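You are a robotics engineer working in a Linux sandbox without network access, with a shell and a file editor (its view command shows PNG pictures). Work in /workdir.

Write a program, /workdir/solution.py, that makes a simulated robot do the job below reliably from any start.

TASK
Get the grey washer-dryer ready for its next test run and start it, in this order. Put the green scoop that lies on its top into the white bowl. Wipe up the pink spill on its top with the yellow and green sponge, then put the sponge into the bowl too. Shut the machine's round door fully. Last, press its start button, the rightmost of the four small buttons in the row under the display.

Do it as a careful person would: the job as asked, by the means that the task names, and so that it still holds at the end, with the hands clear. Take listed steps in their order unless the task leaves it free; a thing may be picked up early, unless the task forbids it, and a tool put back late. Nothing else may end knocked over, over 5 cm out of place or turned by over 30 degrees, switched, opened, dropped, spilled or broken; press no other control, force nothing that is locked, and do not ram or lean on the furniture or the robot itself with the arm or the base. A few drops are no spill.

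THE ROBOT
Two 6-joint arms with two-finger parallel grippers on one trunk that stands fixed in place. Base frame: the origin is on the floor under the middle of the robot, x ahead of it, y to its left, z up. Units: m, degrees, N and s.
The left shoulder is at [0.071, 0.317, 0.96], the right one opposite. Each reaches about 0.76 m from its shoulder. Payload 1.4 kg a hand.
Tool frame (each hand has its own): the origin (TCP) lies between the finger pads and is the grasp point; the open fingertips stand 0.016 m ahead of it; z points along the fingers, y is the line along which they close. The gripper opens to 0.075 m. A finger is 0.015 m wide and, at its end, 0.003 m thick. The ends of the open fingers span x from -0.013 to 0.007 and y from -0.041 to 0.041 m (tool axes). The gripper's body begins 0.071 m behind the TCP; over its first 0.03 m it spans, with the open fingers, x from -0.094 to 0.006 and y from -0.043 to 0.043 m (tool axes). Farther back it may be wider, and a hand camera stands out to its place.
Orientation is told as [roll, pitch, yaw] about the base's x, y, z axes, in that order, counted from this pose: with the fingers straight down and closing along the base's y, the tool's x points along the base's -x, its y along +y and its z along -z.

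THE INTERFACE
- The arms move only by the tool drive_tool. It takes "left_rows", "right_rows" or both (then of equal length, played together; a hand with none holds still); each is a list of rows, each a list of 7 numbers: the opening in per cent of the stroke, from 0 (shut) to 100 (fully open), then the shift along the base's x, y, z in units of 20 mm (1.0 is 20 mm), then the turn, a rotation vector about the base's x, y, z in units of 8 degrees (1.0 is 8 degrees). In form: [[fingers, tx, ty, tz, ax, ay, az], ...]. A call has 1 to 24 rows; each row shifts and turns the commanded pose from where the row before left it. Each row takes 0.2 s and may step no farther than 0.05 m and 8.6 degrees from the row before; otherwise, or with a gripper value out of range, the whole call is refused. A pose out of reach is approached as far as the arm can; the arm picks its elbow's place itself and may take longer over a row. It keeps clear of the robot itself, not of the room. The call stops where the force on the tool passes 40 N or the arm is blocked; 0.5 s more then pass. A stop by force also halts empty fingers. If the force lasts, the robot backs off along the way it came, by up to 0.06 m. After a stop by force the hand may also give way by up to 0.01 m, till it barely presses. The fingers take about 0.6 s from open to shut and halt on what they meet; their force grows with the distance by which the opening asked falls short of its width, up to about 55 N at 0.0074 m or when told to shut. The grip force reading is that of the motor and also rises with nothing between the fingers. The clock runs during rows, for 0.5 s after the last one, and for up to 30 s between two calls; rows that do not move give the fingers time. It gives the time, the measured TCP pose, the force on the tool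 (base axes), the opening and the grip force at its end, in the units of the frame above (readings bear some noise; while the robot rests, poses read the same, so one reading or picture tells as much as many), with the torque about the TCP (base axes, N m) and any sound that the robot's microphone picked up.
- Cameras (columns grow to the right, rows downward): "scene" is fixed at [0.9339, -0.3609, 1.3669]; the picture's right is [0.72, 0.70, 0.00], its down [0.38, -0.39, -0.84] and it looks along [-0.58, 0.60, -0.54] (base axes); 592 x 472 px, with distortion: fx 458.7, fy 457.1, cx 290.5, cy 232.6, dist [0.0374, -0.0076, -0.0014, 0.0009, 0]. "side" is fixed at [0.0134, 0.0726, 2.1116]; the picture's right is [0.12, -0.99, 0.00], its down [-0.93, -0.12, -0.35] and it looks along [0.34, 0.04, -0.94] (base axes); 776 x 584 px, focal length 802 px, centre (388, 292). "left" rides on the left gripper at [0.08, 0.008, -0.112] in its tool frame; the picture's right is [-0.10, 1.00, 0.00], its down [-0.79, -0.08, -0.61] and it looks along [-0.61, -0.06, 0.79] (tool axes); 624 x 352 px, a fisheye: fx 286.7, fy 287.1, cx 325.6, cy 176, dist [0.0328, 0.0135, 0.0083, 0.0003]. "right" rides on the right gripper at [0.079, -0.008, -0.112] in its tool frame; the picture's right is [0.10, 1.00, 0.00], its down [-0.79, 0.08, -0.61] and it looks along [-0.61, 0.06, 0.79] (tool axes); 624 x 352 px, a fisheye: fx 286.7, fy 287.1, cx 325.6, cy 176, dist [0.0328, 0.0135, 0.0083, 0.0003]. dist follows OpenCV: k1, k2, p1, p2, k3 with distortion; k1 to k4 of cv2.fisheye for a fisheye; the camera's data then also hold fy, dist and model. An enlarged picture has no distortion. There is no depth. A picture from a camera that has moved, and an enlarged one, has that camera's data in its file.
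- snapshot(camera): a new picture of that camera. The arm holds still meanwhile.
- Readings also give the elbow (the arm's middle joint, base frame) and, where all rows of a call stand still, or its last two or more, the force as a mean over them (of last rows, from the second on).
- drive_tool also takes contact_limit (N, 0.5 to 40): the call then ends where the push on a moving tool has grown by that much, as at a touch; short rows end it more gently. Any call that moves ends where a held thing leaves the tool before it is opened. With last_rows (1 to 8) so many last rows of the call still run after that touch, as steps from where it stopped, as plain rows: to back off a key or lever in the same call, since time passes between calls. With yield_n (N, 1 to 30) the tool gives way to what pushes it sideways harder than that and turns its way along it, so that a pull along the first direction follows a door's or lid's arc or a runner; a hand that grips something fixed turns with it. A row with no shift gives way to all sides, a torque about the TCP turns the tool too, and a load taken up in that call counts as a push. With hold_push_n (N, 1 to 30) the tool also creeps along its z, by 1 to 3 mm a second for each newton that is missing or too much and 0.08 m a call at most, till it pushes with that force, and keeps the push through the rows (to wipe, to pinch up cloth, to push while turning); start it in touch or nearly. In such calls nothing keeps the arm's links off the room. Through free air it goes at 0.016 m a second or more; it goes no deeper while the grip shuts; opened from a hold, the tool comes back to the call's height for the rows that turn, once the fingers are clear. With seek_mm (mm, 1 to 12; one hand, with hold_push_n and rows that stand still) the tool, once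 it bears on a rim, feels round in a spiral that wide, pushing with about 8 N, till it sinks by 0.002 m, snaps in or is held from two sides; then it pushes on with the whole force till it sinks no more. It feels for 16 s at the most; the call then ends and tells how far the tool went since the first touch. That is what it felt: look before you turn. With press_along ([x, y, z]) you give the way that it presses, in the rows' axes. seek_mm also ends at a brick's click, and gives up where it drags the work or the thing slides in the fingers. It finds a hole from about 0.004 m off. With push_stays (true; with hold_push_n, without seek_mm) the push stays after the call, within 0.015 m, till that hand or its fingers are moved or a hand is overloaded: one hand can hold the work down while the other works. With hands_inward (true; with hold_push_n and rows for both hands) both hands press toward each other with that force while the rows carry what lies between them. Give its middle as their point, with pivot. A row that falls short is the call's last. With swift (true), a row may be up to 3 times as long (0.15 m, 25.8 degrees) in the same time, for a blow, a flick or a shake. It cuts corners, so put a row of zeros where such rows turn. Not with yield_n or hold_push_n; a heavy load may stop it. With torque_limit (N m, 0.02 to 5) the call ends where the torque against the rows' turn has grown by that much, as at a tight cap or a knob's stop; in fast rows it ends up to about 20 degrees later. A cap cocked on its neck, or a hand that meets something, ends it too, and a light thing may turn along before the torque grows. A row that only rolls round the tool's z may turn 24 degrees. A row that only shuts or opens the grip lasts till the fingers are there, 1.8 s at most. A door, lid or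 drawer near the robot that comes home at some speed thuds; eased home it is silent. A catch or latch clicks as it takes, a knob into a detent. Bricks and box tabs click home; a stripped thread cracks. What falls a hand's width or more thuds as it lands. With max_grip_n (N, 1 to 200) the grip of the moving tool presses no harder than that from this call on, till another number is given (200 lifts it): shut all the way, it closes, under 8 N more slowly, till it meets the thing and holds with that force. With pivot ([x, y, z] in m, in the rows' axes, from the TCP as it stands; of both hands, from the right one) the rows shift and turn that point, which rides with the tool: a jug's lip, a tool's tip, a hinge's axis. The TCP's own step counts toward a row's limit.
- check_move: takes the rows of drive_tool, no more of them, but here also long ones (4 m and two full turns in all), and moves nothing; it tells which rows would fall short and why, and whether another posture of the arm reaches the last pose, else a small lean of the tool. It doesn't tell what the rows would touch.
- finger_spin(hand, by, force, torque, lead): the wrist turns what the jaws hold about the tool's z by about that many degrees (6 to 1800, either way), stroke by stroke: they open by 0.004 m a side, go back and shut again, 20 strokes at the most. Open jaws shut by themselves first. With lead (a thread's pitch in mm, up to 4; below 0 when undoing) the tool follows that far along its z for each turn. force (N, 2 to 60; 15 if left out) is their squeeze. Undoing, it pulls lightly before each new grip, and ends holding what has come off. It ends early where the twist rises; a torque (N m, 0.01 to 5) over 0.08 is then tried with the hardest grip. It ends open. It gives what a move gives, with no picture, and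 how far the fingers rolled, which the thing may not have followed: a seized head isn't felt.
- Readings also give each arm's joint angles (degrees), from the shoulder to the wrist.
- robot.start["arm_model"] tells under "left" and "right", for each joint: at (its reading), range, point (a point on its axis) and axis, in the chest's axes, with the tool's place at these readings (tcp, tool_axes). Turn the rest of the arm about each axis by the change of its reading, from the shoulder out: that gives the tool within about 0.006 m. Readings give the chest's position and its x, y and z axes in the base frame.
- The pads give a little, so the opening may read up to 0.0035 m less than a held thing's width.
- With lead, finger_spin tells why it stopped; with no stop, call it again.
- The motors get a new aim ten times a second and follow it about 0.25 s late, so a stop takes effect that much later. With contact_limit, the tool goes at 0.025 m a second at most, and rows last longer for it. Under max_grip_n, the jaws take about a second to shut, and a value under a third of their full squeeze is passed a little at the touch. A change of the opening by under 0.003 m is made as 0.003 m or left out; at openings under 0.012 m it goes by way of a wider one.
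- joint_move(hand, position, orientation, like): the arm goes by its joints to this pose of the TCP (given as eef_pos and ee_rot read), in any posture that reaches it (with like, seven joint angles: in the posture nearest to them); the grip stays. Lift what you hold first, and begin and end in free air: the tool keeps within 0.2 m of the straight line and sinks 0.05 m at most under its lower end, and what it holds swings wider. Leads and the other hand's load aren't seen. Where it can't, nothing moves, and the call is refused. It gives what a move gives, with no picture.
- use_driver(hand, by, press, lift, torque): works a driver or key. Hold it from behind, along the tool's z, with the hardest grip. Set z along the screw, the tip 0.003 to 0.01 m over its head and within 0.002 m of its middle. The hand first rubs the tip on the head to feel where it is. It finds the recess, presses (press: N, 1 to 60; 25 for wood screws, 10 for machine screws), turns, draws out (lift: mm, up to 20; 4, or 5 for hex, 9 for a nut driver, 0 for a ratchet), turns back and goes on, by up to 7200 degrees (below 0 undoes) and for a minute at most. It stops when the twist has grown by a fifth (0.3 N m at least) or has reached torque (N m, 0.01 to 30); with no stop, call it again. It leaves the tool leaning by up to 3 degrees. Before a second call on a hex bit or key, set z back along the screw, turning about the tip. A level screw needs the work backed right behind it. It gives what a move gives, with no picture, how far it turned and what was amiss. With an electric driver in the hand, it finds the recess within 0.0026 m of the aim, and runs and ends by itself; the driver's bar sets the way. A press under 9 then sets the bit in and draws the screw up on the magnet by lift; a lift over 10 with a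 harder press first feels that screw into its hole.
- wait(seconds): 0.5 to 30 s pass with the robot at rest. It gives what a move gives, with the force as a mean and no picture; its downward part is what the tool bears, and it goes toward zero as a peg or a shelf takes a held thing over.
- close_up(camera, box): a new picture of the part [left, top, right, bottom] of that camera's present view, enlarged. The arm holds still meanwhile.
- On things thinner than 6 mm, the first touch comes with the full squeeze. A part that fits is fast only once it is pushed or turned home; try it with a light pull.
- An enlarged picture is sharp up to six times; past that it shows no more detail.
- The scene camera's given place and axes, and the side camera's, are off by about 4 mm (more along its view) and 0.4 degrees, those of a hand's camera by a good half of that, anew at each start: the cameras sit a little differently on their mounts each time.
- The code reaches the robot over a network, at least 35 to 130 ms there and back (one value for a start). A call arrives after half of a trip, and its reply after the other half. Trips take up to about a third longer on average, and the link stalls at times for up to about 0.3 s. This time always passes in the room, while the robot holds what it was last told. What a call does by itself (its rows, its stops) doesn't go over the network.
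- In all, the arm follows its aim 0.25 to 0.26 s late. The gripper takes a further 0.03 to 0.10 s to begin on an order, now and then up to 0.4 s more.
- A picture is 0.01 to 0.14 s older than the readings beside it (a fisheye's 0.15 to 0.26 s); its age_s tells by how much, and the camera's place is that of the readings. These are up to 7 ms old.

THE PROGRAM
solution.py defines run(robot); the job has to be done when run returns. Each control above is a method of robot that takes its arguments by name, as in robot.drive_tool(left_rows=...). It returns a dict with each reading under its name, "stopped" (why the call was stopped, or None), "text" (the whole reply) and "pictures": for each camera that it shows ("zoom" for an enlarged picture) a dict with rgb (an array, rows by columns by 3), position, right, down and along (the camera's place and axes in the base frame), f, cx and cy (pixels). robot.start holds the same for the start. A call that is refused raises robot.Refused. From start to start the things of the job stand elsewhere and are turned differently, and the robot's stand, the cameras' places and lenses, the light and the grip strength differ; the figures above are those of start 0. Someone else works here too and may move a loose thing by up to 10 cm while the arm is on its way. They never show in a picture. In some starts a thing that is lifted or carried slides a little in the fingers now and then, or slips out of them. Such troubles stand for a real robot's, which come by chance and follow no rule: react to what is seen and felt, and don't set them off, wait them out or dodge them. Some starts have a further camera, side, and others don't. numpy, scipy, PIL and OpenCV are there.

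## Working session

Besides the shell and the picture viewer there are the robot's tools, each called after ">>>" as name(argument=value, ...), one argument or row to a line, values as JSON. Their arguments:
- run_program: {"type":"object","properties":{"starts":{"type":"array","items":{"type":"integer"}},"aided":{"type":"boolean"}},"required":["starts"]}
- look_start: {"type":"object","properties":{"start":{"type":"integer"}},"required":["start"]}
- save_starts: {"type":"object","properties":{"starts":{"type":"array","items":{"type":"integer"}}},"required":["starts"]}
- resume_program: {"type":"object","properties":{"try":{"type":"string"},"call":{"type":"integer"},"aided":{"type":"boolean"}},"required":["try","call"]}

Start 0 reads:
time: 0.0
left_eef_pos: [0.2224, 0.6089, 0.8874]
left_ee_rot: [0.2, 0.1, 0.2]
left_contact_force: [0.3, 0.2, -0.4]
left_ft_torque: [-0.01, -0.01, 0.01]
left_width: 0.075
left_finger_force: 0.0
left_joint angles: [-56.2, 24.5, 0.0, 96.0, 59.4, 90.2, -56.0]
left_elbow: [0.132, 0.408, 1.2002]
right_eef_pos: [0.3943, -0.2978, 0.8844]
right_ee_rot: [0.4, 0.7, 0.6]
right_contact_force: [0.0, -0.3, -0.1]
right_ft_torque: [0.0, 0.01, 0.02]
right_width: 0.075
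right_finger_force: 0.1
right_joint angles: [0.2, 26.9, 0.0, 93.3, 60.6, 89.6, -0.3]
right_elbow: [0.199, -0.2989, 1.1951]
chest position: [0.0001, 0.0, 0.9602]
chest axes: [[1.0, 0.0, 0.0], [0.0, 1.0, 0.0], [0.0, 0.0, 1.0]]
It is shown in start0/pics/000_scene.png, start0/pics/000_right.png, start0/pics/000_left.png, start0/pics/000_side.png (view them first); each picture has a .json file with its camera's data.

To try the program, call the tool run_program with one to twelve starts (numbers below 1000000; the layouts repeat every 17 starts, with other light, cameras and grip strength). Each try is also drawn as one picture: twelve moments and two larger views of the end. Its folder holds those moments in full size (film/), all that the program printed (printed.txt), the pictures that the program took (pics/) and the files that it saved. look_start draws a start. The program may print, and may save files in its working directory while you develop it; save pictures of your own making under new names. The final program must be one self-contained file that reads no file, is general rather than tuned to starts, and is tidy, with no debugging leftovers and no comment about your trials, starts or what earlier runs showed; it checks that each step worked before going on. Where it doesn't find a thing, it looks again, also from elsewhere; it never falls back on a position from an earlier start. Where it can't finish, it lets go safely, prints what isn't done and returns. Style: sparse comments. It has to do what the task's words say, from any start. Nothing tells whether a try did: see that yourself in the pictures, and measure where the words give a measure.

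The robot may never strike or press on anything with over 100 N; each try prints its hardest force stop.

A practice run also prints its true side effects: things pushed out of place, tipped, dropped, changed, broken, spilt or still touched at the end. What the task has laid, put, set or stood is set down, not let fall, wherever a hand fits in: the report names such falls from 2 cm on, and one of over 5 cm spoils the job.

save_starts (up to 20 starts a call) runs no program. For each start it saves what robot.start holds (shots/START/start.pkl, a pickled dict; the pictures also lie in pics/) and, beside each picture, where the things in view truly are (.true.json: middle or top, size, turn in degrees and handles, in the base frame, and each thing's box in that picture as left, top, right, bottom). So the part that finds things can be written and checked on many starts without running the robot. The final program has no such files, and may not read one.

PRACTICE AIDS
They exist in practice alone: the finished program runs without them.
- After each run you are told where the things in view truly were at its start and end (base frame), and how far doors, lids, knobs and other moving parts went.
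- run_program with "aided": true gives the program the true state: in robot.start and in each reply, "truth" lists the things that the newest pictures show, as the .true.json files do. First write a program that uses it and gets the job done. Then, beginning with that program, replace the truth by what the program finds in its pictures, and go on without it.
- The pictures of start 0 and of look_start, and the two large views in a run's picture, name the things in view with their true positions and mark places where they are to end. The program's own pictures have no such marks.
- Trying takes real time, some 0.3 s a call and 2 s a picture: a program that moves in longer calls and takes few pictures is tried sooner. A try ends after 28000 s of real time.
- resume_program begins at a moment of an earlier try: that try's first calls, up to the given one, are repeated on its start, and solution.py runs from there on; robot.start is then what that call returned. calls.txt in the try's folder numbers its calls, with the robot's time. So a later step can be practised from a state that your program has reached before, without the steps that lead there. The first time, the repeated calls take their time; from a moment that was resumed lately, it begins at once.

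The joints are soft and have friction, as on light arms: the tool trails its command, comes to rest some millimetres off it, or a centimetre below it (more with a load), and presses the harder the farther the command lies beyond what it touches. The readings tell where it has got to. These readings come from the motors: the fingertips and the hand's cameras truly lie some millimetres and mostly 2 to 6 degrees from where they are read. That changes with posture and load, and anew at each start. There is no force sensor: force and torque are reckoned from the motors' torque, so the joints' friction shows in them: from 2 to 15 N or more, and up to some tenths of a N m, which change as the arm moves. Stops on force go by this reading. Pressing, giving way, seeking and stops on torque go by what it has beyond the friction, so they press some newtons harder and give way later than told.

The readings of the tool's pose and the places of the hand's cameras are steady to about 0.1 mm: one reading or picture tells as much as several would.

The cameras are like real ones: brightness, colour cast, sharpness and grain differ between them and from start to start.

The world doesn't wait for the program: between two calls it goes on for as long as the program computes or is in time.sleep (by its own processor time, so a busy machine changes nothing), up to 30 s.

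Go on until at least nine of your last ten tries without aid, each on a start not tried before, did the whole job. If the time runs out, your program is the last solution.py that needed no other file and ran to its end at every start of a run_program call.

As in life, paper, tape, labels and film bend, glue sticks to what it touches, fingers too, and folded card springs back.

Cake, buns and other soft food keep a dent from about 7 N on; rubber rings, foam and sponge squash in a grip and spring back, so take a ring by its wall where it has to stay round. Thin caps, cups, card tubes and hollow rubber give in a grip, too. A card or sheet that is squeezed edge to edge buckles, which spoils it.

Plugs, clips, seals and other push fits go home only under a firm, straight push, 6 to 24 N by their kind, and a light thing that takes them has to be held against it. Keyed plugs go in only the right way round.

```bash
cd /workdir; ls -laR . | head -50; cat start0/pics/*.json; nproc; python3 -c "import cv2, scipy, numpy; print(cv2.__version__, scipy.__version__, numpy.__version__)"; pip list 2>/dev/null
```

```text
.:
total 16
drwxr-xr-x  4 agent agent 4096 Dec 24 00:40 .
drwxr-xr-x 22 root  root  4096 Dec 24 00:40 ..
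drwxr-xr-x  2 agent agent 4096 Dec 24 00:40 pics
drwxr-xr-x  3 agent agent 4096 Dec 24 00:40 start0

./pics:
total 8
drwxr-xr-x 2 agent agent 4096 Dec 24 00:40 .
drwxr-xr-x 4 agent agent 4096 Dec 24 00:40 ..

./start0:
total 12
drwxr-xr-x 3 agent agent 4096 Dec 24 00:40 .
drwxr-xr-x 4 agent agent 4096 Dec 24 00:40 ..
drwxr-xr-x 2 agent agent 4096 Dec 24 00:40 pics

./start0/pics:
total 1632
drwxr-xr-x 2 agent agent   4096 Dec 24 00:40 .
drwxr-xr-x 3 agent agent   4096 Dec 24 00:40 ..
-rw-r--r-- 1 agent agent    273 Jan  1  1970 000_left.json
-rw-r--r-- 1 agent agent 312488 Jan  1  1970 000_left.png
-rw-r--r-- 1 agent agent    274 Jan  1  1970 000_right.json
-rw-r--r-- 1 agent agent 335298 Jan  1  1970 000_right.png
-rw-r--r-- 1 agent agent    276 Jan  1  1970 000_scene.json
-rw-r--r-- 1 agent agent 413139 Jan  1  1970 000_scene.png
-rw-r--r-- 1 agent agent    196 Jan  1  1970 000_side.json
-rw-r--r-- 1 agent agent 579614 Jan  1  1970 000_side.png
{"position": [0.1422, 0.6163, 0.9998], "right": [0.0951, 0.9954, 0.0045], "down": [0.7888, -0.078, 0.6097], "along": [0.6072, -0.0545, -0.7926], "f": 286.7, "cx": 325.6, "cy": 176.0, "fy": 287.1, "dist": [0.0328, 0.0135, 0.0083, 0.0003], "model": "fisheye", "age_s": 0.238}{"position": [0.3161, -0.3072, 0.9977], "right": [-0.1064, 0.9943, 0.0095], "down": [0.7947, 0.0793, 0.6017], "along": [0.5976, 0.0716, -0.7987], "f": 286.7, "cx": 325.6, "cy": 176.0, "fy": 287.1, "dist": [0.0328, 0.0135, 0.0083, 0.0003], "model": "fisheye", "age_s": 0.237}{"position": [0.9339, -0.3609, 1.3669], "right": [0.7177, 0.6964, 0.0], "down": [0.3792, -0.3909, -0.8387], "along": [-0.584, 0.6019, -0.5446], "f": 458.7, "cx": 290.5, "cy": 232.6, "fy": 457.1, "dist": [0.0374, -0.0076, -0.0014, 0.0009, 0], "model": "radial", "age_s": 0.032}{"position": [0.0134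, 0.0726, 2.1116], "right": [0.1245, -0.9922, 0.0], "down": [-0.9306, -0.1168, -0.347], "along": [0.3443, 0.0432, -0.9379], "f": 802.3, "cx": 388.0, "cy": 292.0, "age_s": 0.04}2
4.12.0 1.16.1 2.3.5
```

View /workdir/start0/pics/000_scene.png

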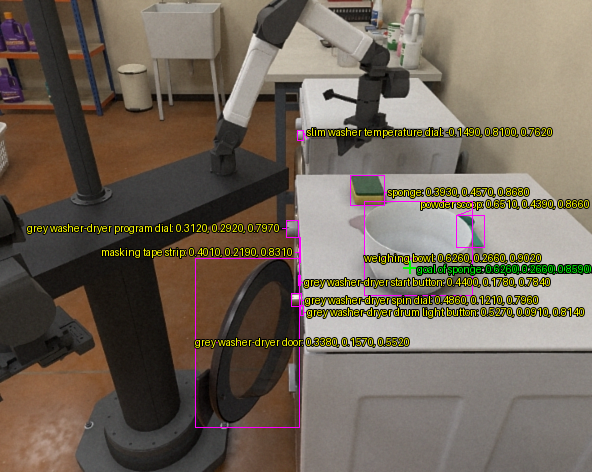

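View /workdir/start0/pics/000_side.png

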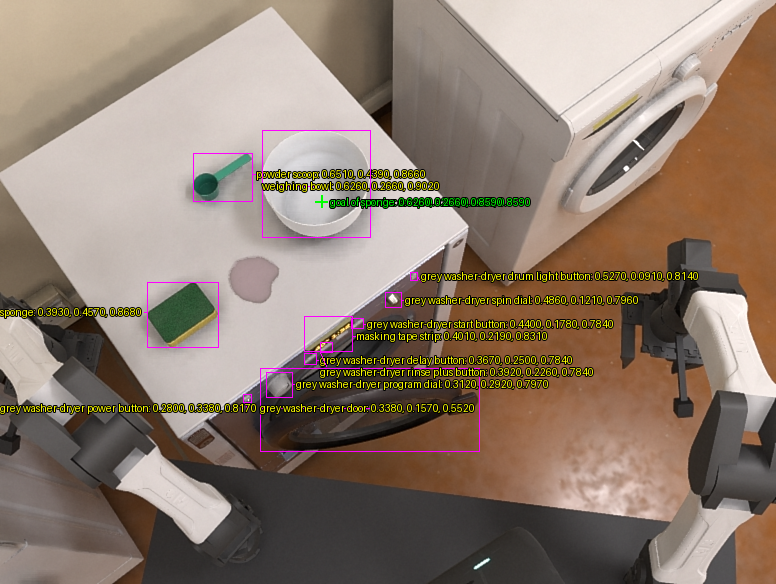

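View /workdir/start0/pics/000_left.png

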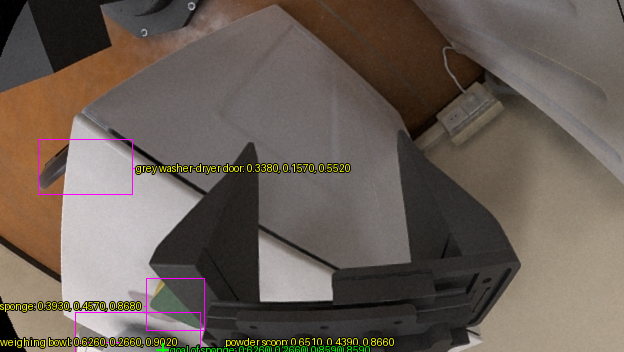

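View /workdir/start0/pics/000_right.png

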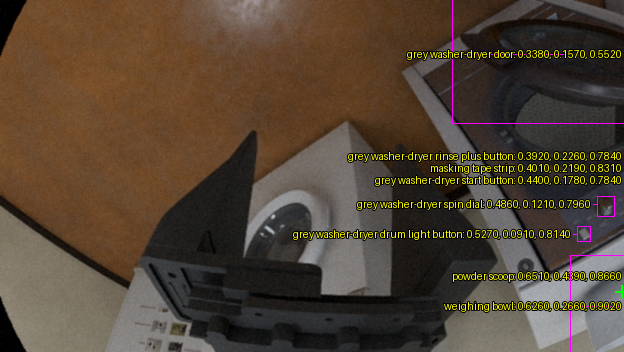

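>>> save_starts(
  starts=[0,1,2,3,4,5,6,7,8,9,10,11,12,13,14,15,16],
)

```text
shots/0: start.pkl, pics/000_scene.true.json, pics/000_right.true.json, pics/000_left.true.json, pics/000_side.true.json
shots/1: start.pkl, pics/000_scene.true.json, pics/000_right.true.json, pics/000_left.true.json, pics/000_side.true.json
shots/2: start.pkl, pics/000_scene.true.json, pics/000_right.true.json, pics/000_left.true.json, pics/000_side.true.json
shots/3: start.pkl, pics/000_scene.true.json, pics/000_right.true.json, pics/000_left.true.json, pics/000_side.true.json
shots/4: start.pkl, pics/000_scene.true.json, pics/000_right.true.json, pics/000_left.true.json, pics/000_side.true.json
shots/5: start.pkl, pics/000_scene.true.json, pics/000_right.true.json, pics/000_left.true.json, pics/000_side.true.json
shots/6: start.pkl, pics/000_scene.true.json, pics/000_right.true.json, pics/000_left.true.json, pics/000_side.true.json
shots/7: start.pkl, pics/000_scene.true.json, pics/000_right.true.json, pics/000_left.true.json, pics/000_side.true.json
shots/8: start.pkl, pics/000_scene.true.json, pics/000_right.true.json, pics/000_left.true.json, pics/000_side.true.json
shots/9: start.pkl, pics/000_scene.true.json, pics/000_right.true.json, pics/000_left.true.json, pics/000_side.true.json
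shots/10: start.pkl, pics/000_scene.true.json, pics/000_right.true.json, pics/000_left.true.json, pics/000_side.true.json
shots/11: start.pkl, pics/000_scene.true.json, pics/000_right.true.json, pics/000_left.true.json, pics/000_side.true.json
shots/12: start.pkl, pics/000_scene.true.json, pics/000_right.true.json, pics/000_left.true.json, pics/000_side.true.json
shots/13: start.pkl, pics/000_scene.true.json, pics/000_right.true.json, pics/000_left.true.json, pics/000_side.true.json
shots/14: start.pkl, pics/000_scene.true.json, pics/000_right.true.json, pics/000_left.true.json, pics/000_side.true.json
start 15: the simulator could not run this start; take another
shots/16: start.pkl, pics/000_scene.true.json, pics/000_right.true.json, pics/000_left.true.json, pics/000_side.true.json
```

```bash
cd /workdir; ls shots/0 shots/0/pics; cat shots/0/pics/000_side.true.json; echo; python3 -c "
import pickle
d=pickle.load(open('shots/0/start.pkl','rb'))
for k,v in d.items():
    if k=='pictures':
        for c,p in v.items(): print(c,{a:(b.shape if a=='rgb' else b) for a,b in p.items()})
    else: print(k,repr(v))
"
```

```text
shots/0:
pics
start.pkl

shots/0/pics:
000_left.json
000_left.png
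000_left.true.json
000_right.json
000_right.png
000_right.true.json
000_scene.json
000_scene.png
000_scene.true.json
000_side.json
000_side.png
000_side.true.json
{"time_s": 0.0, "things": [{"name": "powder scoop", "centre": [0.651, 0.439, 0.866], "size": [0.114, 0.042, 0.028], "yaw": -45.0, "tilt": 0, "foot_top_z": [0.852, 0.88], "handles": [[0.672, 0.418, 0.878]], "box": [193, 153, 252, 201]}, {"name": "weighing bowl", "centre": [0.626, 0.266, 0.902], "size": [0.176, 0.172, 0.1], "yaw": -45.0, "tilt": 0, "foot_top_z": [0.852, 0.952], "box": [262, 130, 370, 237]}, {"name": "sponge", "centre": [0.393, 0.457, 0.868], "corners": [[0.446, 0.446, 0.855], [0.383, 0.51, 0.855], [0.34, 0.467, 0.855], [0.404, 0.404, 0.881]], "top_z": 0.884, "box": [147, 282, 218, 347]}, {"name": "grey washer-dryer door", "centre": [0.338, 0.157, 0.552], "handles": [[0.38, -0.052, 0.552]], "moves": "turns", "axis": [0.0, 0.0, -1.0], "pivot": [0.254, 0.347, 0.552], "now": 25.0, "shut_open": [0.0, 135.0], "box": [260, 368, 479, 451]}, {"name": "grey washer-dryer start button", "centre": [0.44, 0.178, 0.784], "handles": [[0.438, 0.177, 0.784]], "moves": "slides", "axis": [0.71, 0.71, 0.0], "now": -0.0, "shut_open": [0.0, 0.002], "box": [351, 318, 363, 328]}, {"name": "grey washer-dryer power button", "centre": [0.28, 0.338, 0.817], "handles": [[0.279, 0.337, 0.817]], "moves": "slides", "axis": [0.71, 0.71, 0.0], "now": -0.0, "shut_open": [0.0, 0.002], "box": [243, 394, 251, 402]}, {"name": "grey washer-dryer program dial", "centre": [0.312, 0.292, 0.797], "handles": [[0.31, 0.29, 0.797]], "moves": "turns", "axis": [0.71, 0.71, 0.0], "pivot": [0.32, 0.301, 0.797], "now": 45.0, "shut_open": [0.0, 315.0], "box": [266, 372, 292, 397]}, {"name": "grey washer-dryer delay button", "centre": [0.367, 0.25, 0.784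], "handles": [[0.366, 0.249, 0.784]], "moves": "slides", "axis": [0.71, 0.71, 0.0], "now": -0.0, "shut_open": [0.0, 0.002], "box": [304, 353, 316, 364]}, {"name": "grey washer-dryer drum light button", "centre": [0.527, 0.091, 0.814], "handles": [[0.525, 0.09, 0.814]], "moves": "slides", "axis": [0.71, 0.71, 0.0], "now": -0.0, "shut_open": [0.0, 0.002], "box": [410, 272, 417, 280]}, {"name": "grey washer-dryer rinse plus button", "centre": [0.392, 0.226, 0.784], "handles": [[0.39, 0.225, 0.784]], "moves": "slides", "axis": [0.71, 0.71, 0.0], "now": -0.0, "shut_open": [0.0, 0.002], "box": [320, 342, 332, 352]}, {"name": "masking tape strip", "centre": [0.401, 0.219, 0.831], "size": [0.092, 0.021, 0.001], "yaw": -45.0, "tilt": 90, "foot_top_z": [0.821, 0.842], "box": [304, 316, 352, 351]}, {"name": "grey washer-dryer spin dial", "centre": [0.486, 0.121, 0.796], "handles": [[0.485, 0.12, 0.796]], "moves": "turns", "axis": [0.71, 0.71, 0.0], "pivot": [0.493, 0.128, 0.796], "now": 30.0, "shut_open": [-90.0, 90.0], "box": [385, 292, 401, 307]}, {"name": "slim washer temperature dial", "centre": [-0.149, 0.81, 0.762], "handles": [[-0.15, 0.809, 0.762]], "moves": "turns", "axis": [0.71, 0.71, 0.0], "pivot": [-0.141, 0.817, 0.762], "now": 30.0, "shut_open": [-90.0, 90.0]}]}
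stopped None
text 'time: 0.0\nleft_eef_pos: [0.2224, 0.6089, 0.8874]\nleft_ee_rot: [0.2, 0.1, 0.2]\nleft_contact_force: [0.3, 0.2, -0.4]\nleft_ft_torque: [-0.01, -0.01, 0.01]\nleft_width: 0.075\nleft_finger_force: 0.0\nleft_joint angles: [-56.2, 24.5, 0.0, 96.0, 59.4, 90.2, -56.0]\nleft_elbow: [0.132, 0.408, 1.2002]\nright_eef_pos: [0.3943, -0.2978, 0.8844]\nright_ee_rot: [0.4, 0.7, 0.6]\nright_contact_force: [0.0, -0.3, -0.1]\nright_ft_torque: [0.0, 0.01, 0.02]\nright_width: 0.075\nright_finger_force: 0.1\nright_joint angles: [0.2, 26.9, 0.0, 93.3, 60.6, 89.6, -0.3]\nright_elbow: [0.199, -0.2989, 1.1951]\nchest position: [0.0001, 0.0, 0.9602]\nchest axes: [[1.0, 0.0, 0.0], [0.0, 1.0, 0.0], [0.0, 0.0, 1.0]]'
time 0.0
left_eef_pos [0.2224, 0.6089, 0.8874]
left_ee_rot [0.2, 0.1, 0.2]
left_contact_force [0.3, 0.2, -0.4]
left_ft_torque [-0.01, -0.01, 0.01]
left_width 0.075
left_finger_force 0.0
left_joint angles [-56.2, 24.5, 0.0, 96.0, 59.4, 90.2, -56.0]
left_elbow [0.132, 0.408, 1.2002]
right_eef_pos [0.3943, -0.2978, 0.8844]
right_ee_rot [0.4, 0.7, 0.6]
right_contact_force [0.0, -0.3, -0.1]
right_ft_torque [0.0, 0.01, 0.02]
right_width 0.075
right_finger_force 0.1
right_joint angles [0.2, 26.9, 0.0, 93.3, 60.6, 89.6, -0.3]
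right_elbow [0.199, -0.2989, 1.1951]
chest position [0.0001, 0.0, 0.9602]
chest axes [[1.0, 0.0, 0.0], [0.0, 1.0, 0.0], [0.0, 0.0, 1.0]]
scene {'position': array([ 0.9339, -0.3609,  1.3669]), 'right': array([0.7177, 0.6964, 0.    ]), 'down': array([ 0.3792, -0.3909, -0.8387]), 'along': array([-0.584 ,  0.6019, -0.5446]), 'f': 458.7, 'cx': 290.5, 'cy': 232.6, 'fy': 457.1, 'dist': array([ 0.0374, -0.0076, -0.0014,  0.0009,  0.    ]), 'model': 'radial', 'age_s': 0.032, 'rgb': (472, 592, 3)}
right {'position': array([ 0.3161, -0.3072,  0.9977]), 'right': array([-0.1064,  0.9943,  0.0095]), 'down': array([0.7947, 0.0793, 0.6017]), 'along': array([ 0.5976,  0.0716, -0.7987]), 'f': 286.7, 'cx': 325.6, 'cy': 176.0, 'fy': 287.1, 'dist': array([0.0328, 0.0135, 0.0083, 0.0003]), 'model': 'fisheye', 'age_s': 0.237, 'rgb': (352, 624, 3)}
left {'position': array([0.1422, 0.6163, 0.9998]), 'right': array([0.0951, 0.9954, 0.0045]), 'down': array([ 0.7888, -0.078 ,  0.6097]), 'along': array([ 0.6072, -0.0545, -0.7926]), 'f': 286.7, 'cx': 325.6, 'cy': 176.0, 'fy': 287.1, 'dist': array([0.0328, 0.0135, 0.0083, 0.0003]), 'model': 'fisheye', 'age_s': 0.238, 'rgb': (352, 624, 3)}
side {'position': array([0.0134, 0.0726, 2.1116]), 'right': array([ 0.1245, -0.9922,  0.    ]), 'down': array([-0.9306, -0.1168, -0.347 ]), 'along': array([ 0.3443,  0.0432, -0.9379]), 'f': 802.3, 'cx': 388.0, 'cy': 292.0, 'age_s': 0.04, 'rgb': (584, 776, 3)}
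arm_model {'left': {'at': [-56.21, 24.51, 0.0, 96.0, 59.37, 90.16, -56.02], 'range': [[-148.0, 173.0], [-88.0, 118.0], [0.0, 0.0], [2.0, 175.0], [-88.0, 88.0], [2.0, 178.0], [-118.0, 118.0]], 'point': [[0.06, 0.3, -0.0409], [0.0711, 0.3166, 0.0], [0.0711, 0.3166, 0.0], [0.1321, 0.4076, 0.2402], [0.2664, 0.6084, 0.1675], [0.2884, 0.6413, 0.0936], [0.2664, 0.6086, 0.0582]], 'axis': [[0.0, 0.0, -1.0], [-0.831, 0.5562, 0.0], [0.0, 0.0, 0.0], [-0.831, 0.5562, 0.0], [-0.831, 0.5562, 0.0], [0.5562, 0.831, 0.0021], [0.0011, -0.0033, 1.0]], 'slides': [False, False, False, False, False, False, False], 'tcp': [0.2223, 0.6089, -0.0727], 'tool_axes': [[-1.0, -0.0033, 0.0011], [-0.0033, 1.0, 0.0033], [-0.0011, 0.0033, -1.0]]}, 'right': {'at': [0.24, 26.89, 0.0, 93.29, 60.56, 89.6, -0.32], 'range': [[-148.0, 173.0], [-88.0, 118.0], [0.0, 0.0], [2.0, 175.0], [-88.0, 88.0], [2.0, 178.0], [-118.0, 118.0]], 'point': [[0.06, -0.3, -0.0409], [0.08, -0.2999, 0.0], [0.08, -0.2999, 0.0], [0.1994, -0.2994, 0.2355], [0.4414, -0.2984, 0.1642], [0.4799, -0.2983, 0.0897], [0.4399, -0.2982, 0.0549]], 'axis': [[0.0, 0.0, 1.0], [-0.0041, 1.0, 0.0], [0.0, 0.0, 0.0], [-0.0041, 1.0, 0.0], [-0.0041, 1.0, 0.0], [-0.9999, -0.0041, 0.0128], [-0.0129, 0.0069, -0.9999]], 'slides': [False, False, False, False, False, False, False], 'tcp': [0.3943, -0.2977, -0.0756], 'tool_axes': [[-0.9999, -0.0097, 0.0128], [-0.0096, 0.9999, 0.007], [-0.0129, 0.0069, -0.9999]]}}
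```

```bash
cd /workdir; cat > tr.py <<'E'
import pickle,json,glob,numpy as np
def truth(s):
    T={}
    for f in glob.glob(f'shots/{s}/pics/*.true.json'):
        for t in json.load(open(f))['things']: T[t['name']]=t
    return T
def load(s): return pickle.load(open(f'shots/{s}/start.pkl','rb'))
E
python3 -c "
from tr import *
for s in range(17):
    if s==15: continue
    d=load(s);T=truth(s)
    print('==',s,list(d['pictures']),d['left_eef_pos'],d['right_eef_pos'],d['chest position'],d['pictures']['scene']['position'],d['pictures']['scene']['rgb'].shape,d['pictures']['scene']['f'],d['pictures']['left']['rgb'].shape,d['pictures']['left']['f'])
    for n,t in sorted(T.items()):
        print('   ',n,{k:v for k,v in t.items() if k not in('name','box','moves','shut_open')}) if ('button' not in n or 'start' in n) and 'dial' not in n else None
"
python3 -c "
from tr import *
import cv2
ims=[]
for s in range(17):
    if s==15: continue
    im=cv2.resize(load(s)['pictures']['scene']['rgb'],(592,472)); cv2.putText(im,str(s),(10,30),0,1,(255,255,0),2); ims.append(im)
for k in range(2):
  q=ims[k*8:k*8+8]+[ims[0]*0]
  cv2.imwrite(f'pics/m{k}.png',np.vstack([np.hstack(q[i*3:i*3+3]) for i in range(3)])[...,::-1])
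"
```

```text
== 0 ['scene', 'right', 'left', 'side'] [0.2224, 0.6089, 0.8874] [0.3943, -0.2978, 0.8844] [0.0001, 0.0, 0.9602] [ 0.9339 -0.3609  1.3669] (472, 592, 3) 458.7 (352, 624, 3) 286.7
    grey washer-dryer door {'centre': [0.338, 0.157, 0.552], 'handles': [[0.38, -0.052, 0.552]], 'axis': [0.0, 0.0, -1.0], 'pivot': [0.254, 0.347, 0.552], 'now': 25.0}
    grey washer-dryer start button {'centre': [0.44, 0.178, 0.784], 'handles': [[0.438, 0.177, 0.784]], 'axis': [0.71, 0.71, 0.0], 'now': -0.0}
    masking tape strip {'centre': [0.401, 0.219, 0.831], 'size': [0.092, 0.021, 0.001], 'yaw': -45.0, 'tilt': 90, 'foot_top_z': [0.821, 0.842]}
    powder scoop {'centre': [0.651, 0.439, 0.866], 'size': [0.114, 0.042, 0.028], 'yaw': -45.0, 'tilt': 0, 'foot_top_z': [0.852, 0.88], 'handles': [[0.672, 0.418, 0.878]]}
    sponge {'centre': [0.393, 0.457, 0.868], 'corners': [[0.446, 0.446, 0.855], [0.383, 0.51, 0.855], [0.34, 0.467, 0.855], [0.404, 0.404, 0.881]], 'top_z': 0.884}
    weighing bowl {'centre': [0.626, 0.266, 0.902], 'size': [0.176, 0.172, 0.1], 'yaw': -45.0, 'tilt': 0, 'foot_top_z': [0.852, 0.952]}
== 1 ['scene', 'right', 'left', 'side'] [0.2127, 0.617, 0.8867] [0.3977, -0.2991, 0.8841] [-0.0, 0.0001, 0.9601] [ 0.6828 -0.3188  1.626 ] (472, 592, 3) 480.0 (352, 624, 3) 286.7
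    grey washer-dryer door {'centre': [0.373, 0.192, 0.552], 'handles': [[0.416, -0.016, 0.552]], 'axis': [0.0, 0.0, -1.0], 'pivot': [0.289, 0.383, 0.552], 'now': 25.0}
    grey washer-dryer start button {'centre': [0.475, 0.213, 0.784], 'handles': [[0.474, 0.212, 0.784]], 'axis': [0.71, 0.71, 0.0], 'now': -0.0}
    masking tape strip {'centre': [0.436, 0.254, 0.831], 'size': [0.092, 0.021, 0.001], 'yaw': -45.0, 'tilt': 90, 'foot_top_z': [0.821, 0.842]}
    powder scoop {'centre': [0.687, 0.474, 0.866], 'size': [0.114, 0.042, 0.028], 'yaw': -45.0, 'tilt': 0, 'foot_top_z': [0.852, 0.88], 'handles': [[0.708, 0.453, 0.878]]}
    sponge {'centre': [0.429, 0.492, 0.868], 'corners': [[0.481, 0.482, 0.855], [0.418, 0.545, 0.855], [0.376, 0.503, 0.855], [0.439, 0.439, 0.881]], 'top_z': 0.884}
    weighing bowl {'centre': [0.662, 0.301, 0.902], 'size': [0.176, 0.172, 0.1], 'yaw': -45.0, 'tilt': 0, 'foot_top_z': [0.852, 0.952]}
== 2 ['scene', 'right', 'left', 'side'] [0.1884, 0.6271, 0.8923] [0.3994, -0.2979, 0.8844] [-0.0, 0.0, 0.96] [ 0.88   -0.2938  1.5301] (472, 592, 3) 497.7 (352, 624, 3) 286.7
    grey washer-dryer door {'centre': [0.338, 0.228, 0.552], 'handles': [[0.38, 0.019, 0.552]], 'axis': [0.0, 0.0, -1.0], 'pivot': [0.254, 0.418, 0.552], 'now': 25.0}
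    grey washer-dryer start button {'centre': [0.44, 0.249, 0.784], 'handles': [[0.438, 0.247, 0.784]], 'axis': [0.71, 0.71, 0.0], 'now': -0.0}
    masking tape strip {'centre': [0.401, 0.289, 0.831], 'size': [0.092, 0.021, 0.001], 'yaw': -45.0, 'tilt': 90, 'foot_top_z': [0.821, 0.842]}
    powder scoop {'centre': [0.651, 0.51, 0.866], 'size': [0.114, 0.042, 0.028], 'yaw': -45.0, 'tilt': 0, 'foot_top_z': [0.852, 0.88], 'handles': [[0.672, 0.489, 0.878]]}
    sponge {'centre': [0.393, 0.528, 0.868], 'corners': [[0.446, 0.517, 0.855], [0.383, 0.58, 0.855], [0.34, 0.538, 0.855], [0.404, 0.475, 0.881]], 'top_z': 0.884}
    weighing bowl {'centre': [0.626, 0.337, 0.902], 'size': [0.176, 0.172, 0.1], 'yaw': -45.0, 'tilt': 0, 'foot_top_z': [0.852, 0.952]}
== 3 ['scene', 'right', 'left', 'side'] [0.1879, 0.6235, 0.891] [0.396, -0.2977, 0.8842] [0.0001, -0.0, 0.96] [ 0.917  -0.2621  1.4694] (472, 592, 3) 499.3 (352, 624, 3) 286.7
    grey washer-dryer door {'centre': [0.267, 0.228, 0.552], 'handles': [[0.31, 0.019, 0.552]], 'axis': [0.0, 0.0, -1.0], 'pivot': [0.183, 0.418, 0.552], 'now': 25.0}
    powder scoop {'centre': [0.581, 0.51, 0.866], 'size': [0.114, 0.042, 0.028], 'yaw': -45.0, 'tilt': 0, 'foot_top_z': [0.852, 0.88], 'handles': [[0.602, 0.489, 0.878]]}
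    sponge {'centre': [0.322, 0.528, 0.868], 'corners': [[0.375, 0.517, 0.855], [0.312, 0.58, 0.855], [0.27, 0.538, 0.855], [0.333, 0.475, 0.881]], 'top_z': 0.884}
    weighing bowl {'centre': [0.556, 0.337, 0.902], 'size': [0.176, 0.172, 0.1], 'yaw': -45.0, 'tilt': 0, 'foot_top_z': [0.852, 0.952]}
== 4 ['scene', 'right', 'left', 'side'] [0.1901, 0.6259, 0.8906] [0.3947, -0.2979, 0.8841] [0.0001, -0.0002, 0.9601] [ 0.9155 -0.2067  1.5655] (472, 592, 3) 505.7 (352, 624, 3) 286.7
    grey washer-dryer door {'centre': [0.338, 0.228, 0.552], 'handles': [[0.38, 0.019, 0.552]], 'axis': [0.0, 0.0, -1.0], 'pivot': [0.254, 0.418, 0.552], 'now': 25.0}
    grey washer-dryer start button {'centre': [0.44, 0.249, 0.784], 'handles': [[0.438, 0.247, 0.784]], 'axis': [0.71, 0.71, 0.0], 'now': -0.0}
    masking tape strip {'centre': [0.401, 0.289, 0.831], 'size': [0.092, 0.021, 0.001], 'yaw': -45.0, 'tilt': 90, 'foot_top_z': [0.821, 0.842]}
    powder scoop {'centre': [0.651, 0.51, 0.866], 'size': [0.114, 0.042, 0.028], 'yaw': -45.0, 'tilt': 0, 'foot_top_z': [0.852, 0.88], 'handles': [[0.672, 0.489, 0.878]]}
    sponge {'centre': [0.393, 0.528, 0.868], 'corners': [[0.446, 0.517, 0.855], [0.383, 0.58, 0.855], [0.34, 0.538, 0.855], [0.404, 0.475, 0.881]], 'top_z': 0.884}
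    weighing bowl {'centre': [0.626, 0.337, 0.902], 'size': [0.176, 0.172, 0.1], 'yaw': -45.0, 'tilt': 0, 'foot_top_z': [0.852, 0.952]}
== 5 ['scene', 'right', 'left', 'side'] [0.1875, 0.6214, 0.8874] [0.3988, -0.2986, 0.8843] [-0.0001, -0.0001, 0.9601] [ 0.8819 -0.176   1.5599] (472, 592, 3) 508.0 (352, 624, 3) 286.7
    grey washer-dryer door {'centre': [0.267, 0.228, 0.552], 'handles': [[0.31, 0.019, 0.552]], 'axis': [0.0, 0.0, -1.0], 'pivot': [0.183, 0.418, 0.552], 'now': 25.0}
    masking tape strip {'centre': [0.33, 0.289, 0.831], 'size': [0.092, 0.021, 0.001], 'yaw': -45.0, 'tilt': 90, 'foot_top_z': [0.821, 0.842]}
    powder scoop {'centre': [0.581, 0.51, 0.866], 'size': [0.114, 0.042, 0.028], 'yaw': -45.0, 'tilt': 0, 'foot_top_z': [0.852, 0.88], 'handles': [[0.602, 0.489, 0.878]]}
    sponge {'centre': [0.322, 0.528, 0.868], 'corners': [[0.375, 0.517, 0.855], [0.312, 0.58, 0.855], [0.27, 0.538, 0.855], [0.333, 0.475, 0.881]], 'top_z': 0.884}
    weighing bowl {'centre': [0.556, 0.337, 0.902], 'size': [0.176, 0.172, 0.1], 'yaw': -45.0, 'tilt': 0, 'foot_top_z': [0.852, 0.952]}
== 6 ['scene', 'right', 'left', 'side'] [0.1881, 0.6256, 0.8879] [0.3968, -0.3004, 0.8844] [0.0001, 0.0, 0.9601] [ 0.7101 -0.2826  1.6042] (472, 592, 3) 499.6 (352, 624, 3) 286.7
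    grey washer-dryer door {'centre': [0.267, 0.228, 0.552], 'handles': [[0.31, 0.019, 0.552]], 'axis': [0.0, 0.0, -1.0], 'pivot': [0.183, 0.418, 0.552], 'now': 25.0}
    grey washer-dryer start button {'centre': [0.369, 0.249, 0.784], 'handles': [[0.368, 0.247, 0.784]], 'axis': [0.71, 0.71, 0.0], 'now': -0.0}
    masking tape strip {'centre': [0.33, 0.289, 0.831], 'size': [0.092, 0.021, 0.001], 'yaw': -45.0, 'tilt': 90, 'foot_top_z': [0.821, 0.842]}
    powder scoop {'centre': [0.581, 0.51, 0.866], 'size': [0.114, 0.042, 0.028], 'yaw': -45.0, 'tilt': 0, 'foot_top_z': [0.852, 0.88], 'handles': [[0.602, 0.489, 0.878]]}
    sponge {'centre': [0.322, 0.528, 0.868], 'corners': [[0.375, 0.517, 0.855], [0.312, 0.58, 0.855], [0.27, 0.538, 0.855], [0.333, 0.475, 0.881]], 'top_z': 0.884}
    weighing bowl {'centre': [0.556, 0.337, 0.902], 'size': [0.176, 0.172, 0.1], 'yaw': -45.0, 'tilt': 0, 'foot_top_z': [0.852, 0.952]}
== 7 ['scene', 'right', 'left', 'side'] [0.1863, 0.6224, 0.8868] [0.3971, -0.2983, 0.8843] [-0.0, -0.0, 0.9599] [ 0.7646 -0.3398  1.5289] (472, 592, 3) 496.0 (352, 624, 3) 286.7
    grey washer-dryer door {'centre': [0.267, 0.228, 0.552], 'handles': [[0.31, 0.019, 0.552]], 'axis': [0.0, 0.0, -1.0], 'pivot': [0.183, 0.418, 0.552], 'now': 25.0}
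    grey washer-dryer start button {'centre': [0.369, 0.249, 0.784], 'handles': [[0.368, 0.247, 0.784]], 'axis': [0.71, 0.71, 0.0], 'now': -0.0}
    masking tape strip {'centre': [0.33, 0.289, 0.831], 'size': [0.092, 0.021, 0.001], 'yaw': -45.0, 'tilt': 90, 'foot_top_z': [0.821, 0.842]}
    powder scoop {'centre': [0.581, 0.51, 0.866], 'size': [0.114, 0.042, 0.028], 'yaw': -45.0, 'tilt': 0, 'foot_top_z': [0.852, 0.88], 'handles': [[0.602, 0.489, 0.878]]}
    sponge {'centre': [0.322, 0.528, 0.868], 'corners': [[0.375, 0.517, 0.855], [0.312, 0.58, 0.855], [0.27, 0.538, 0.855], [0.333, 0.475, 0.881]], 'top_z': 0.884}
    weighing bowl {'centre': [0.556, 0.337, 0.902], 'size': [0.176, 0.172, 0.1], 'yaw': -45.0, 'tilt': 0, 'foot_top_z': [0.852, 0.952]}
== 8 ['scene', 'right', 'left', 'side'] [0.1884, 0.6235, 0.8887] [0.395, -0.2975, 0.8859] [-0.0, 0.0001, 0.9598] [ 1.0736 -0.9112  1.9274] (472, 592, 3) 636.3 (352, 624, 3) 286.7
    grey washer-dryer door {'centre': [0.267, 0.228, 0.552], 'handles': [[0.31, 0.019, 0.552]], 'axis': [0.0, 0.0, -1.0], 'pivot': [0.183, 0.418, 0.552], 'now': 25.0}
    grey washer-dryer start button {'centre': [0.369, 0.249, 0.784], 'handles': [[0.368, 0.247, 0.784]], 'axis': [0.71, 0.71, 0.0], 'now': -0.0}
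    masking tape strip {'centre': [0.33, 0.289, 0.831], 'size': [0.092, 0.021, 0.001], 'yaw': -45.0, 'tilt': 90, 'foot_top_z': [0.821, 0.842]}
    powder scoop {'centre': [0.581, 0.51, 0.866], 'size': [0.114, 0.042, 0.028], 'yaw': -45.0, 'tilt': 0, 'foot_top_z': [0.852, 0.88], 'handles': [[0.602, 0.489, 0.878]]}
    sponge {'centre': [0.322, 0.528, 0.868], 'corners': [[0.375, 0.517, 0.855], [0.312, 0.58, 0.855], [0.27, 0.538, 0.855], [0.333, 0.475, 0.881]], 'top_z': 0.884}
    weighing bowl {'centre': [0.556, 0.337, 0.902], 'size': [0.176, 0.172, 0.1], 'yaw': -45.0, 'tilt': 0, 'foot_top_z': [0.852, 0.952]}
== 9 ['scene', 'right', 'left', 'side'] [0.1884, 0.6264, 0.8831] [0.394, -0.3, 0.8844] [0.0001, 0.0, 0.96] [ 1.2634 -0.4922  1.5569] (472, 592, 3) 630.7 (352, 624, 3) 286.7
    grey washer-dryer door {'centre': [0.338, 0.228, 0.552], 'handles': [[0.38, 0.019, 0.552]], 'axis': [0.0, 0.0, -1.0], 'pivot': [0.254, 0.418, 0.552], 'now': 25.0}
    grey washer-dryer start button {'centre': [0.44, 0.249, 0.784], 'handles': [[0.438, 0.247, 0.784]], 'axis': [0.71, 0.71, 0.0], 'now': -0.0}
    masking tape strip {'centre': [0.401, 0.289, 0.831], 'size': [0.092, 0.021, 0.001], 'yaw': -45.0, 'tilt': 90, 'foot_top_z': [0.821, 0.842]}
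    powder scoop {'centre': [0.651, 0.51, 0.866], 'size': [0.114, 0.042, 0.028], 'yaw': -45.0, 'tilt': 0, 'foot_top_z': [0.852, 0.88], 'handles': [[0.672, 0.489, 0.878]]}
    sponge {'centre': [0.393, 0.528, 0.868], 'corners': [[0.446, 0.517, 0.855], [0.383, 0.58, 0.855], [0.34, 0.538, 0.855], [0.404, 0.475, 0.881]], 'top_z': 0.884}
    weighing bowl {'centre': [0.626, 0.337, 0.902], 'size': [0.176, 0.172, 0.1], 'yaw': -45.0, 'tilt': 0, 'foot_top_z': [0.852, 0.952]}
== 10 ['scene', 'right', 'left', 'side'] [0.213, 0.6165, 0.8836] [0.3958, -0.302, 0.8845] [0.0001, -0.0001, 0.96] [ 0.7577 -0.365   1.5577] (472, 592, 3) 476.9 (352, 624, 3) 286.7
    grey washer-dryer door {'centre': [0.373, 0.192, 0.552], 'handles': [[0.416, -0.016, 0.552]], 'axis': [0.0, 0.0, -1.0], 'pivot': [0.289, 0.383, 0.552], 'now': 25.0}
    grey washer-dryer start button {'centre': [0.475, 0.213, 0.784], 'handles': [[0.474, 0.212, 0.784]], 'axis': [0.71, 0.71, 0.0], 'now': -0.0}
    masking tape strip {'centre': [0.436, 0.254, 0.831], 'size': [0.092, 0.021, 0.001], 'yaw': -45.0, 'tilt': 90, 'foot_top_z': [0.821, 0.842]}
    powder scoop {'centre': [0.687, 0.474, 0.866], 'size': [0.114, 0.042, 0.028], 'yaw': -45.0, 'tilt': 0, 'foot_top_z': [0.852, 0.88], 'handles': [[0.708, 0.453, 0.878]]}
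    sponge {'centre': [0.429, 0.492, 0.868], 'corners': [[0.481, 0.482, 0.855], [0.418, 0.545, 0.855], [0.376, 0.503, 0.855], [0.439, 0.439, 0.881]], 'top_z': 0.884}
    weighing bowl {'centre': [0.662, 0.301, 0.902], 'size': [0.176, 0.172, 0.1], 'yaw': -45.0, 'tilt': 0, 'foot_top_z': [0.852, 0.952]}
== 11 ['scene', 'right', 'left', 'side'] [0.1916, 0.6282, 0.8914] [0.3939, -0.2973, 0.8849] [-0.0001, -0.0001, 0.96] [ 0.8678 -0.3377  1.5006] (472, 592, 3) 494.7 (352, 624, 3) 286.7
    grey washer-dryer door {'centre': [0.338, 0.228, 0.552], 'handles': [[0.38, 0.019, 0.552]], 'axis': [0.0, 0.0, -1.0], 'pivot': [0.254, 0.418, 0.552], 'now': 25.0}
    grey washer-dryer start button {'centre': [0.44, 0.249, 0.784], 'handles': [[0.438, 0.247, 0.784]], 'axis': [0.71, 0.71, 0.0], 'now': -0.0}
    masking tape strip {'centre': [0.401, 0.289, 0.831], 'size': [0.092, 0.021, 0.001], 'yaw': -45.0, 'tilt': 90, 'foot_top_z': [0.821, 0.842]}
    powder scoop {'centre': [0.651, 0.51, 0.866], 'size': [0.114, 0.042, 0.028], 'yaw': -45.0, 'tilt': 0, 'foot_top_z': [0.852, 0.88], 'handles': [[0.672, 0.489, 0.878]]}
    sponge {'centre': [0.393, 0.528, 0.868], 'corners': [[0.446, 0.517, 0.855], [0.383, 0.58, 0.855], [0.34, 0.538, 0.855], [0.404, 0.475, 0.881]], 'top_z': 0.884}
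    weighing bowl {'centre': [0.626, 0.337, 0.902], 'size': [0.176, 0.172, 0.1], 'yaw': -45.0, 'tilt': 0, 'foot_top_z': [0.852, 0.952]}
== 12 ['scene', 'right', 'left', 'side'] [0.1864, 0.6232, 0.8926] [0.3965, -0.3002, 0.8843] [0.0, -0.0, 0.96] [ 0.776  -0.2621  1.5838] (472, 592, 3) 502.8 (352, 624, 3) 286.7
    grey washer-dryer door {'centre': [0.267, 0.228, 0.552], 'handles': [[0.31, 0.019, 0.552]], 'axis': [0.0, 0.0, -1.0], 'pivot': [0.183, 0.418, 0.552], 'now': 25.0}
    grey washer-dryer start button {'centre': [0.369, 0.249, 0.784], 'handles': [[0.368, 0.247, 0.784]], 'axis': [0.71, 0.71, 0.0], 'now': -0.0}
    masking tape strip {'centre': [0.33, 0.289, 0.831], 'size': [0.092, 0.021, 0.001], 'yaw': -45.0, 'tilt': 90, 'foot_top_z': [0.821, 0.842]}
    powder scoop {'centre': [0.581, 0.51, 0.866], 'size': [0.114, 0.042, 0.028], 'yaw': -45.0, 'tilt': 0, 'foot_top_z': [0.852, 0.88], 'handles': [[0.602, 0.489, 0.878]]}
    sponge {'centre': [0.322, 0.528, 0.868], 'corners': [[0.375, 0.517, 0.855], [0.312, 0.58, 0.855], [0.27, 0.538, 0.855], [0.333, 0.475, 0.881]], 'top_z': 0.884}
    weighing bowl {'centre': [0.556, 0.337, 0.902], 'size': [0.176, 0.172, 0.1], 'yaw': -45.0, 'tilt': 0, 'foot_top_z': [0.852, 0.952]}
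== 13 ['scene', 'right', 'left', 'side'] [0.1857, 0.6228, 0.8861] [0.3971, -0.3003, 0.8841] [0.0, -0.0, 0.9599] [ 0.9608 -0.3681  1.3208] (472, 592, 3) 458.2 (352, 624, 3) 286.7
    grey washer-dryer door {'centre': [0.267, 0.228, 0.552], 'handles': [[0.31, 0.019, 0.552]], 'axis': [0.0, 0.0, -1.0], 'pivot': [0.183, 0.418, 0.552], 'now': 25.0}
    grey washer-dryer start button {'centre': [0.369, 0.249, 0.784], 'handles': [[0.368, 0.247, 0.784]], 'axis': [0.71, 0.71, 0.0], 'now': -0.0}
    masking tape strip {'centre': [0.33, 0.289, 0.831], 'size': [0.092, 0.021, 0.001], 'yaw': -45.0, 'tilt': 90, 'foot_top_z': [0.821, 0.842]}
    powder scoop {'centre': [0.581, 0.51, 0.866], 'size': [0.114, 0.042, 0.028], 'yaw': -45.0, 'tilt': 0, 'foot_top_z': [0.852, 0.88], 'handles': [[0.602, 0.489, 0.878]]}
    sponge {'centre': [0.321, 0.529, 0.868], 'corners': [[0.315, 0.583, 0.855], [0.27, 0.544, 0.881], [0.327, 0.476, 0.869], [0.373, 0.514, 0.881]], 'top_z': 0.884}
    weighing bowl {'centre': [0.556, 0.337, 0.902], 'size': [0.176, 0.172, 0.1], 'yaw': -45.0, 'tilt': 0, 'foot_top_z': [0.852, 0.952]}
== 14 ['scene', 'right', 'left', 'side'] [0.1876, 0.6218, 0.8866] [0.3982, -0.2976, 0.8844] [-0.0001, -0.0, 0.9598] [ 1.1328 -0.8947  1.9019] (472, 592, 3) 636.3 (352, 624, 3) 286.7
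    grey washer-dryer door {'centre': [0.267, 0.228, 0.552], 'handles': [[0.31, 0.019, 0.552]], 'axis': [0.0, 0.0, -1.0], 'pivot': [0.183, 0.418, 0.552], 'now': 25.0}
    masking tape strip {'centre': [0.33, 0.289, 0.831], 'size': [0.092, 0.021, 0.001], 'yaw': -45.0, 'tilt': 90, 'foot_top_z': [0.821, 0.842]}
    powder scoop {'centre': [0.581, 0.51, 0.866], 'size': [0.114, 0.042, 0.028], 'yaw': -45.0, 'tilt': 0, 'foot_top_z': [0.852, 0.88], 'handles': [[0.602, 0.489, 0.878]]}
    sponge {'centre': [0.322, 0.528, 0.868], 'corners': [[0.375, 0.517, 0.855], [0.312, 0.58, 0.855], [0.27, 0.538, 0.855], [0.333, 0.475, 0.881]], 'top_z': 0.884}
    weighing bowl {'centre': [0.556, 0.337, 0.902], 'size': [0.176, 0.172, 0.1], 'yaw': -45.0, 'tilt': 0, 'foot_top_z': [0.852, 0.952]}
== 16 ['scene', 'right', 'left', 'side'] [0.1857, 0.623, 0.8865] [0.3975, -0.2981, 0.8842] [-0.0, -0.0, 0.9601] [ 0.7573 -0.5368  1.8571] (472, 592, 3) 636.3 (352, 624, 3) 286.7
    grey washer-dryer door {'centre': [0.267, 0.228, 0.552], 'handles': [[0.31, 0.019, 0.552]], 'axis': [0.0, 0.0, -1.0], 'pivot': [0.183, 0.418, 0.552], 'now': 25.0}
    grey washer-dryer start button {'centre': [0.369, 0.249, 0.784], 'handles': [[0.368, 0.247, 0.784]], 'axis': [0.71, 0.71, 0.0], 'now': -0.0}
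    masking tape strip {'centre': [0.33, 0.289, 0.831], 'size': [0.092, 0.021, 0.001], 'yaw': -45.0, 'tilt': 90, 'foot_top_z': [0.821, 0.842]}
    powder scoop {'centre': [0.581, 0.51, 0.866], 'size': [0.114, 0.042, 0.028], 'yaw': -45.0, 'tilt': 0, 'foot_top_z': [0.852, 0.88], 'handles': [[0.602, 0.489, 0.878]]}
    sponge {'centre': [0.322, 0.528, 0.868], 'corners': [[0.375, 0.517, 0.855], [0.312, 0.58, 0.855], [0.27, 0.538, 0.855], [0.333, 0.475, 0.881]], 'top_z': 0.884}
    weighing bowl {'centre': [0.556, 0.337, 0.902], 'size': [0.176, 0.172, 0.1], 'yaw': -45.0, 'tilt': 0, 'foot_top_z': [0.852, 0.952]}
```

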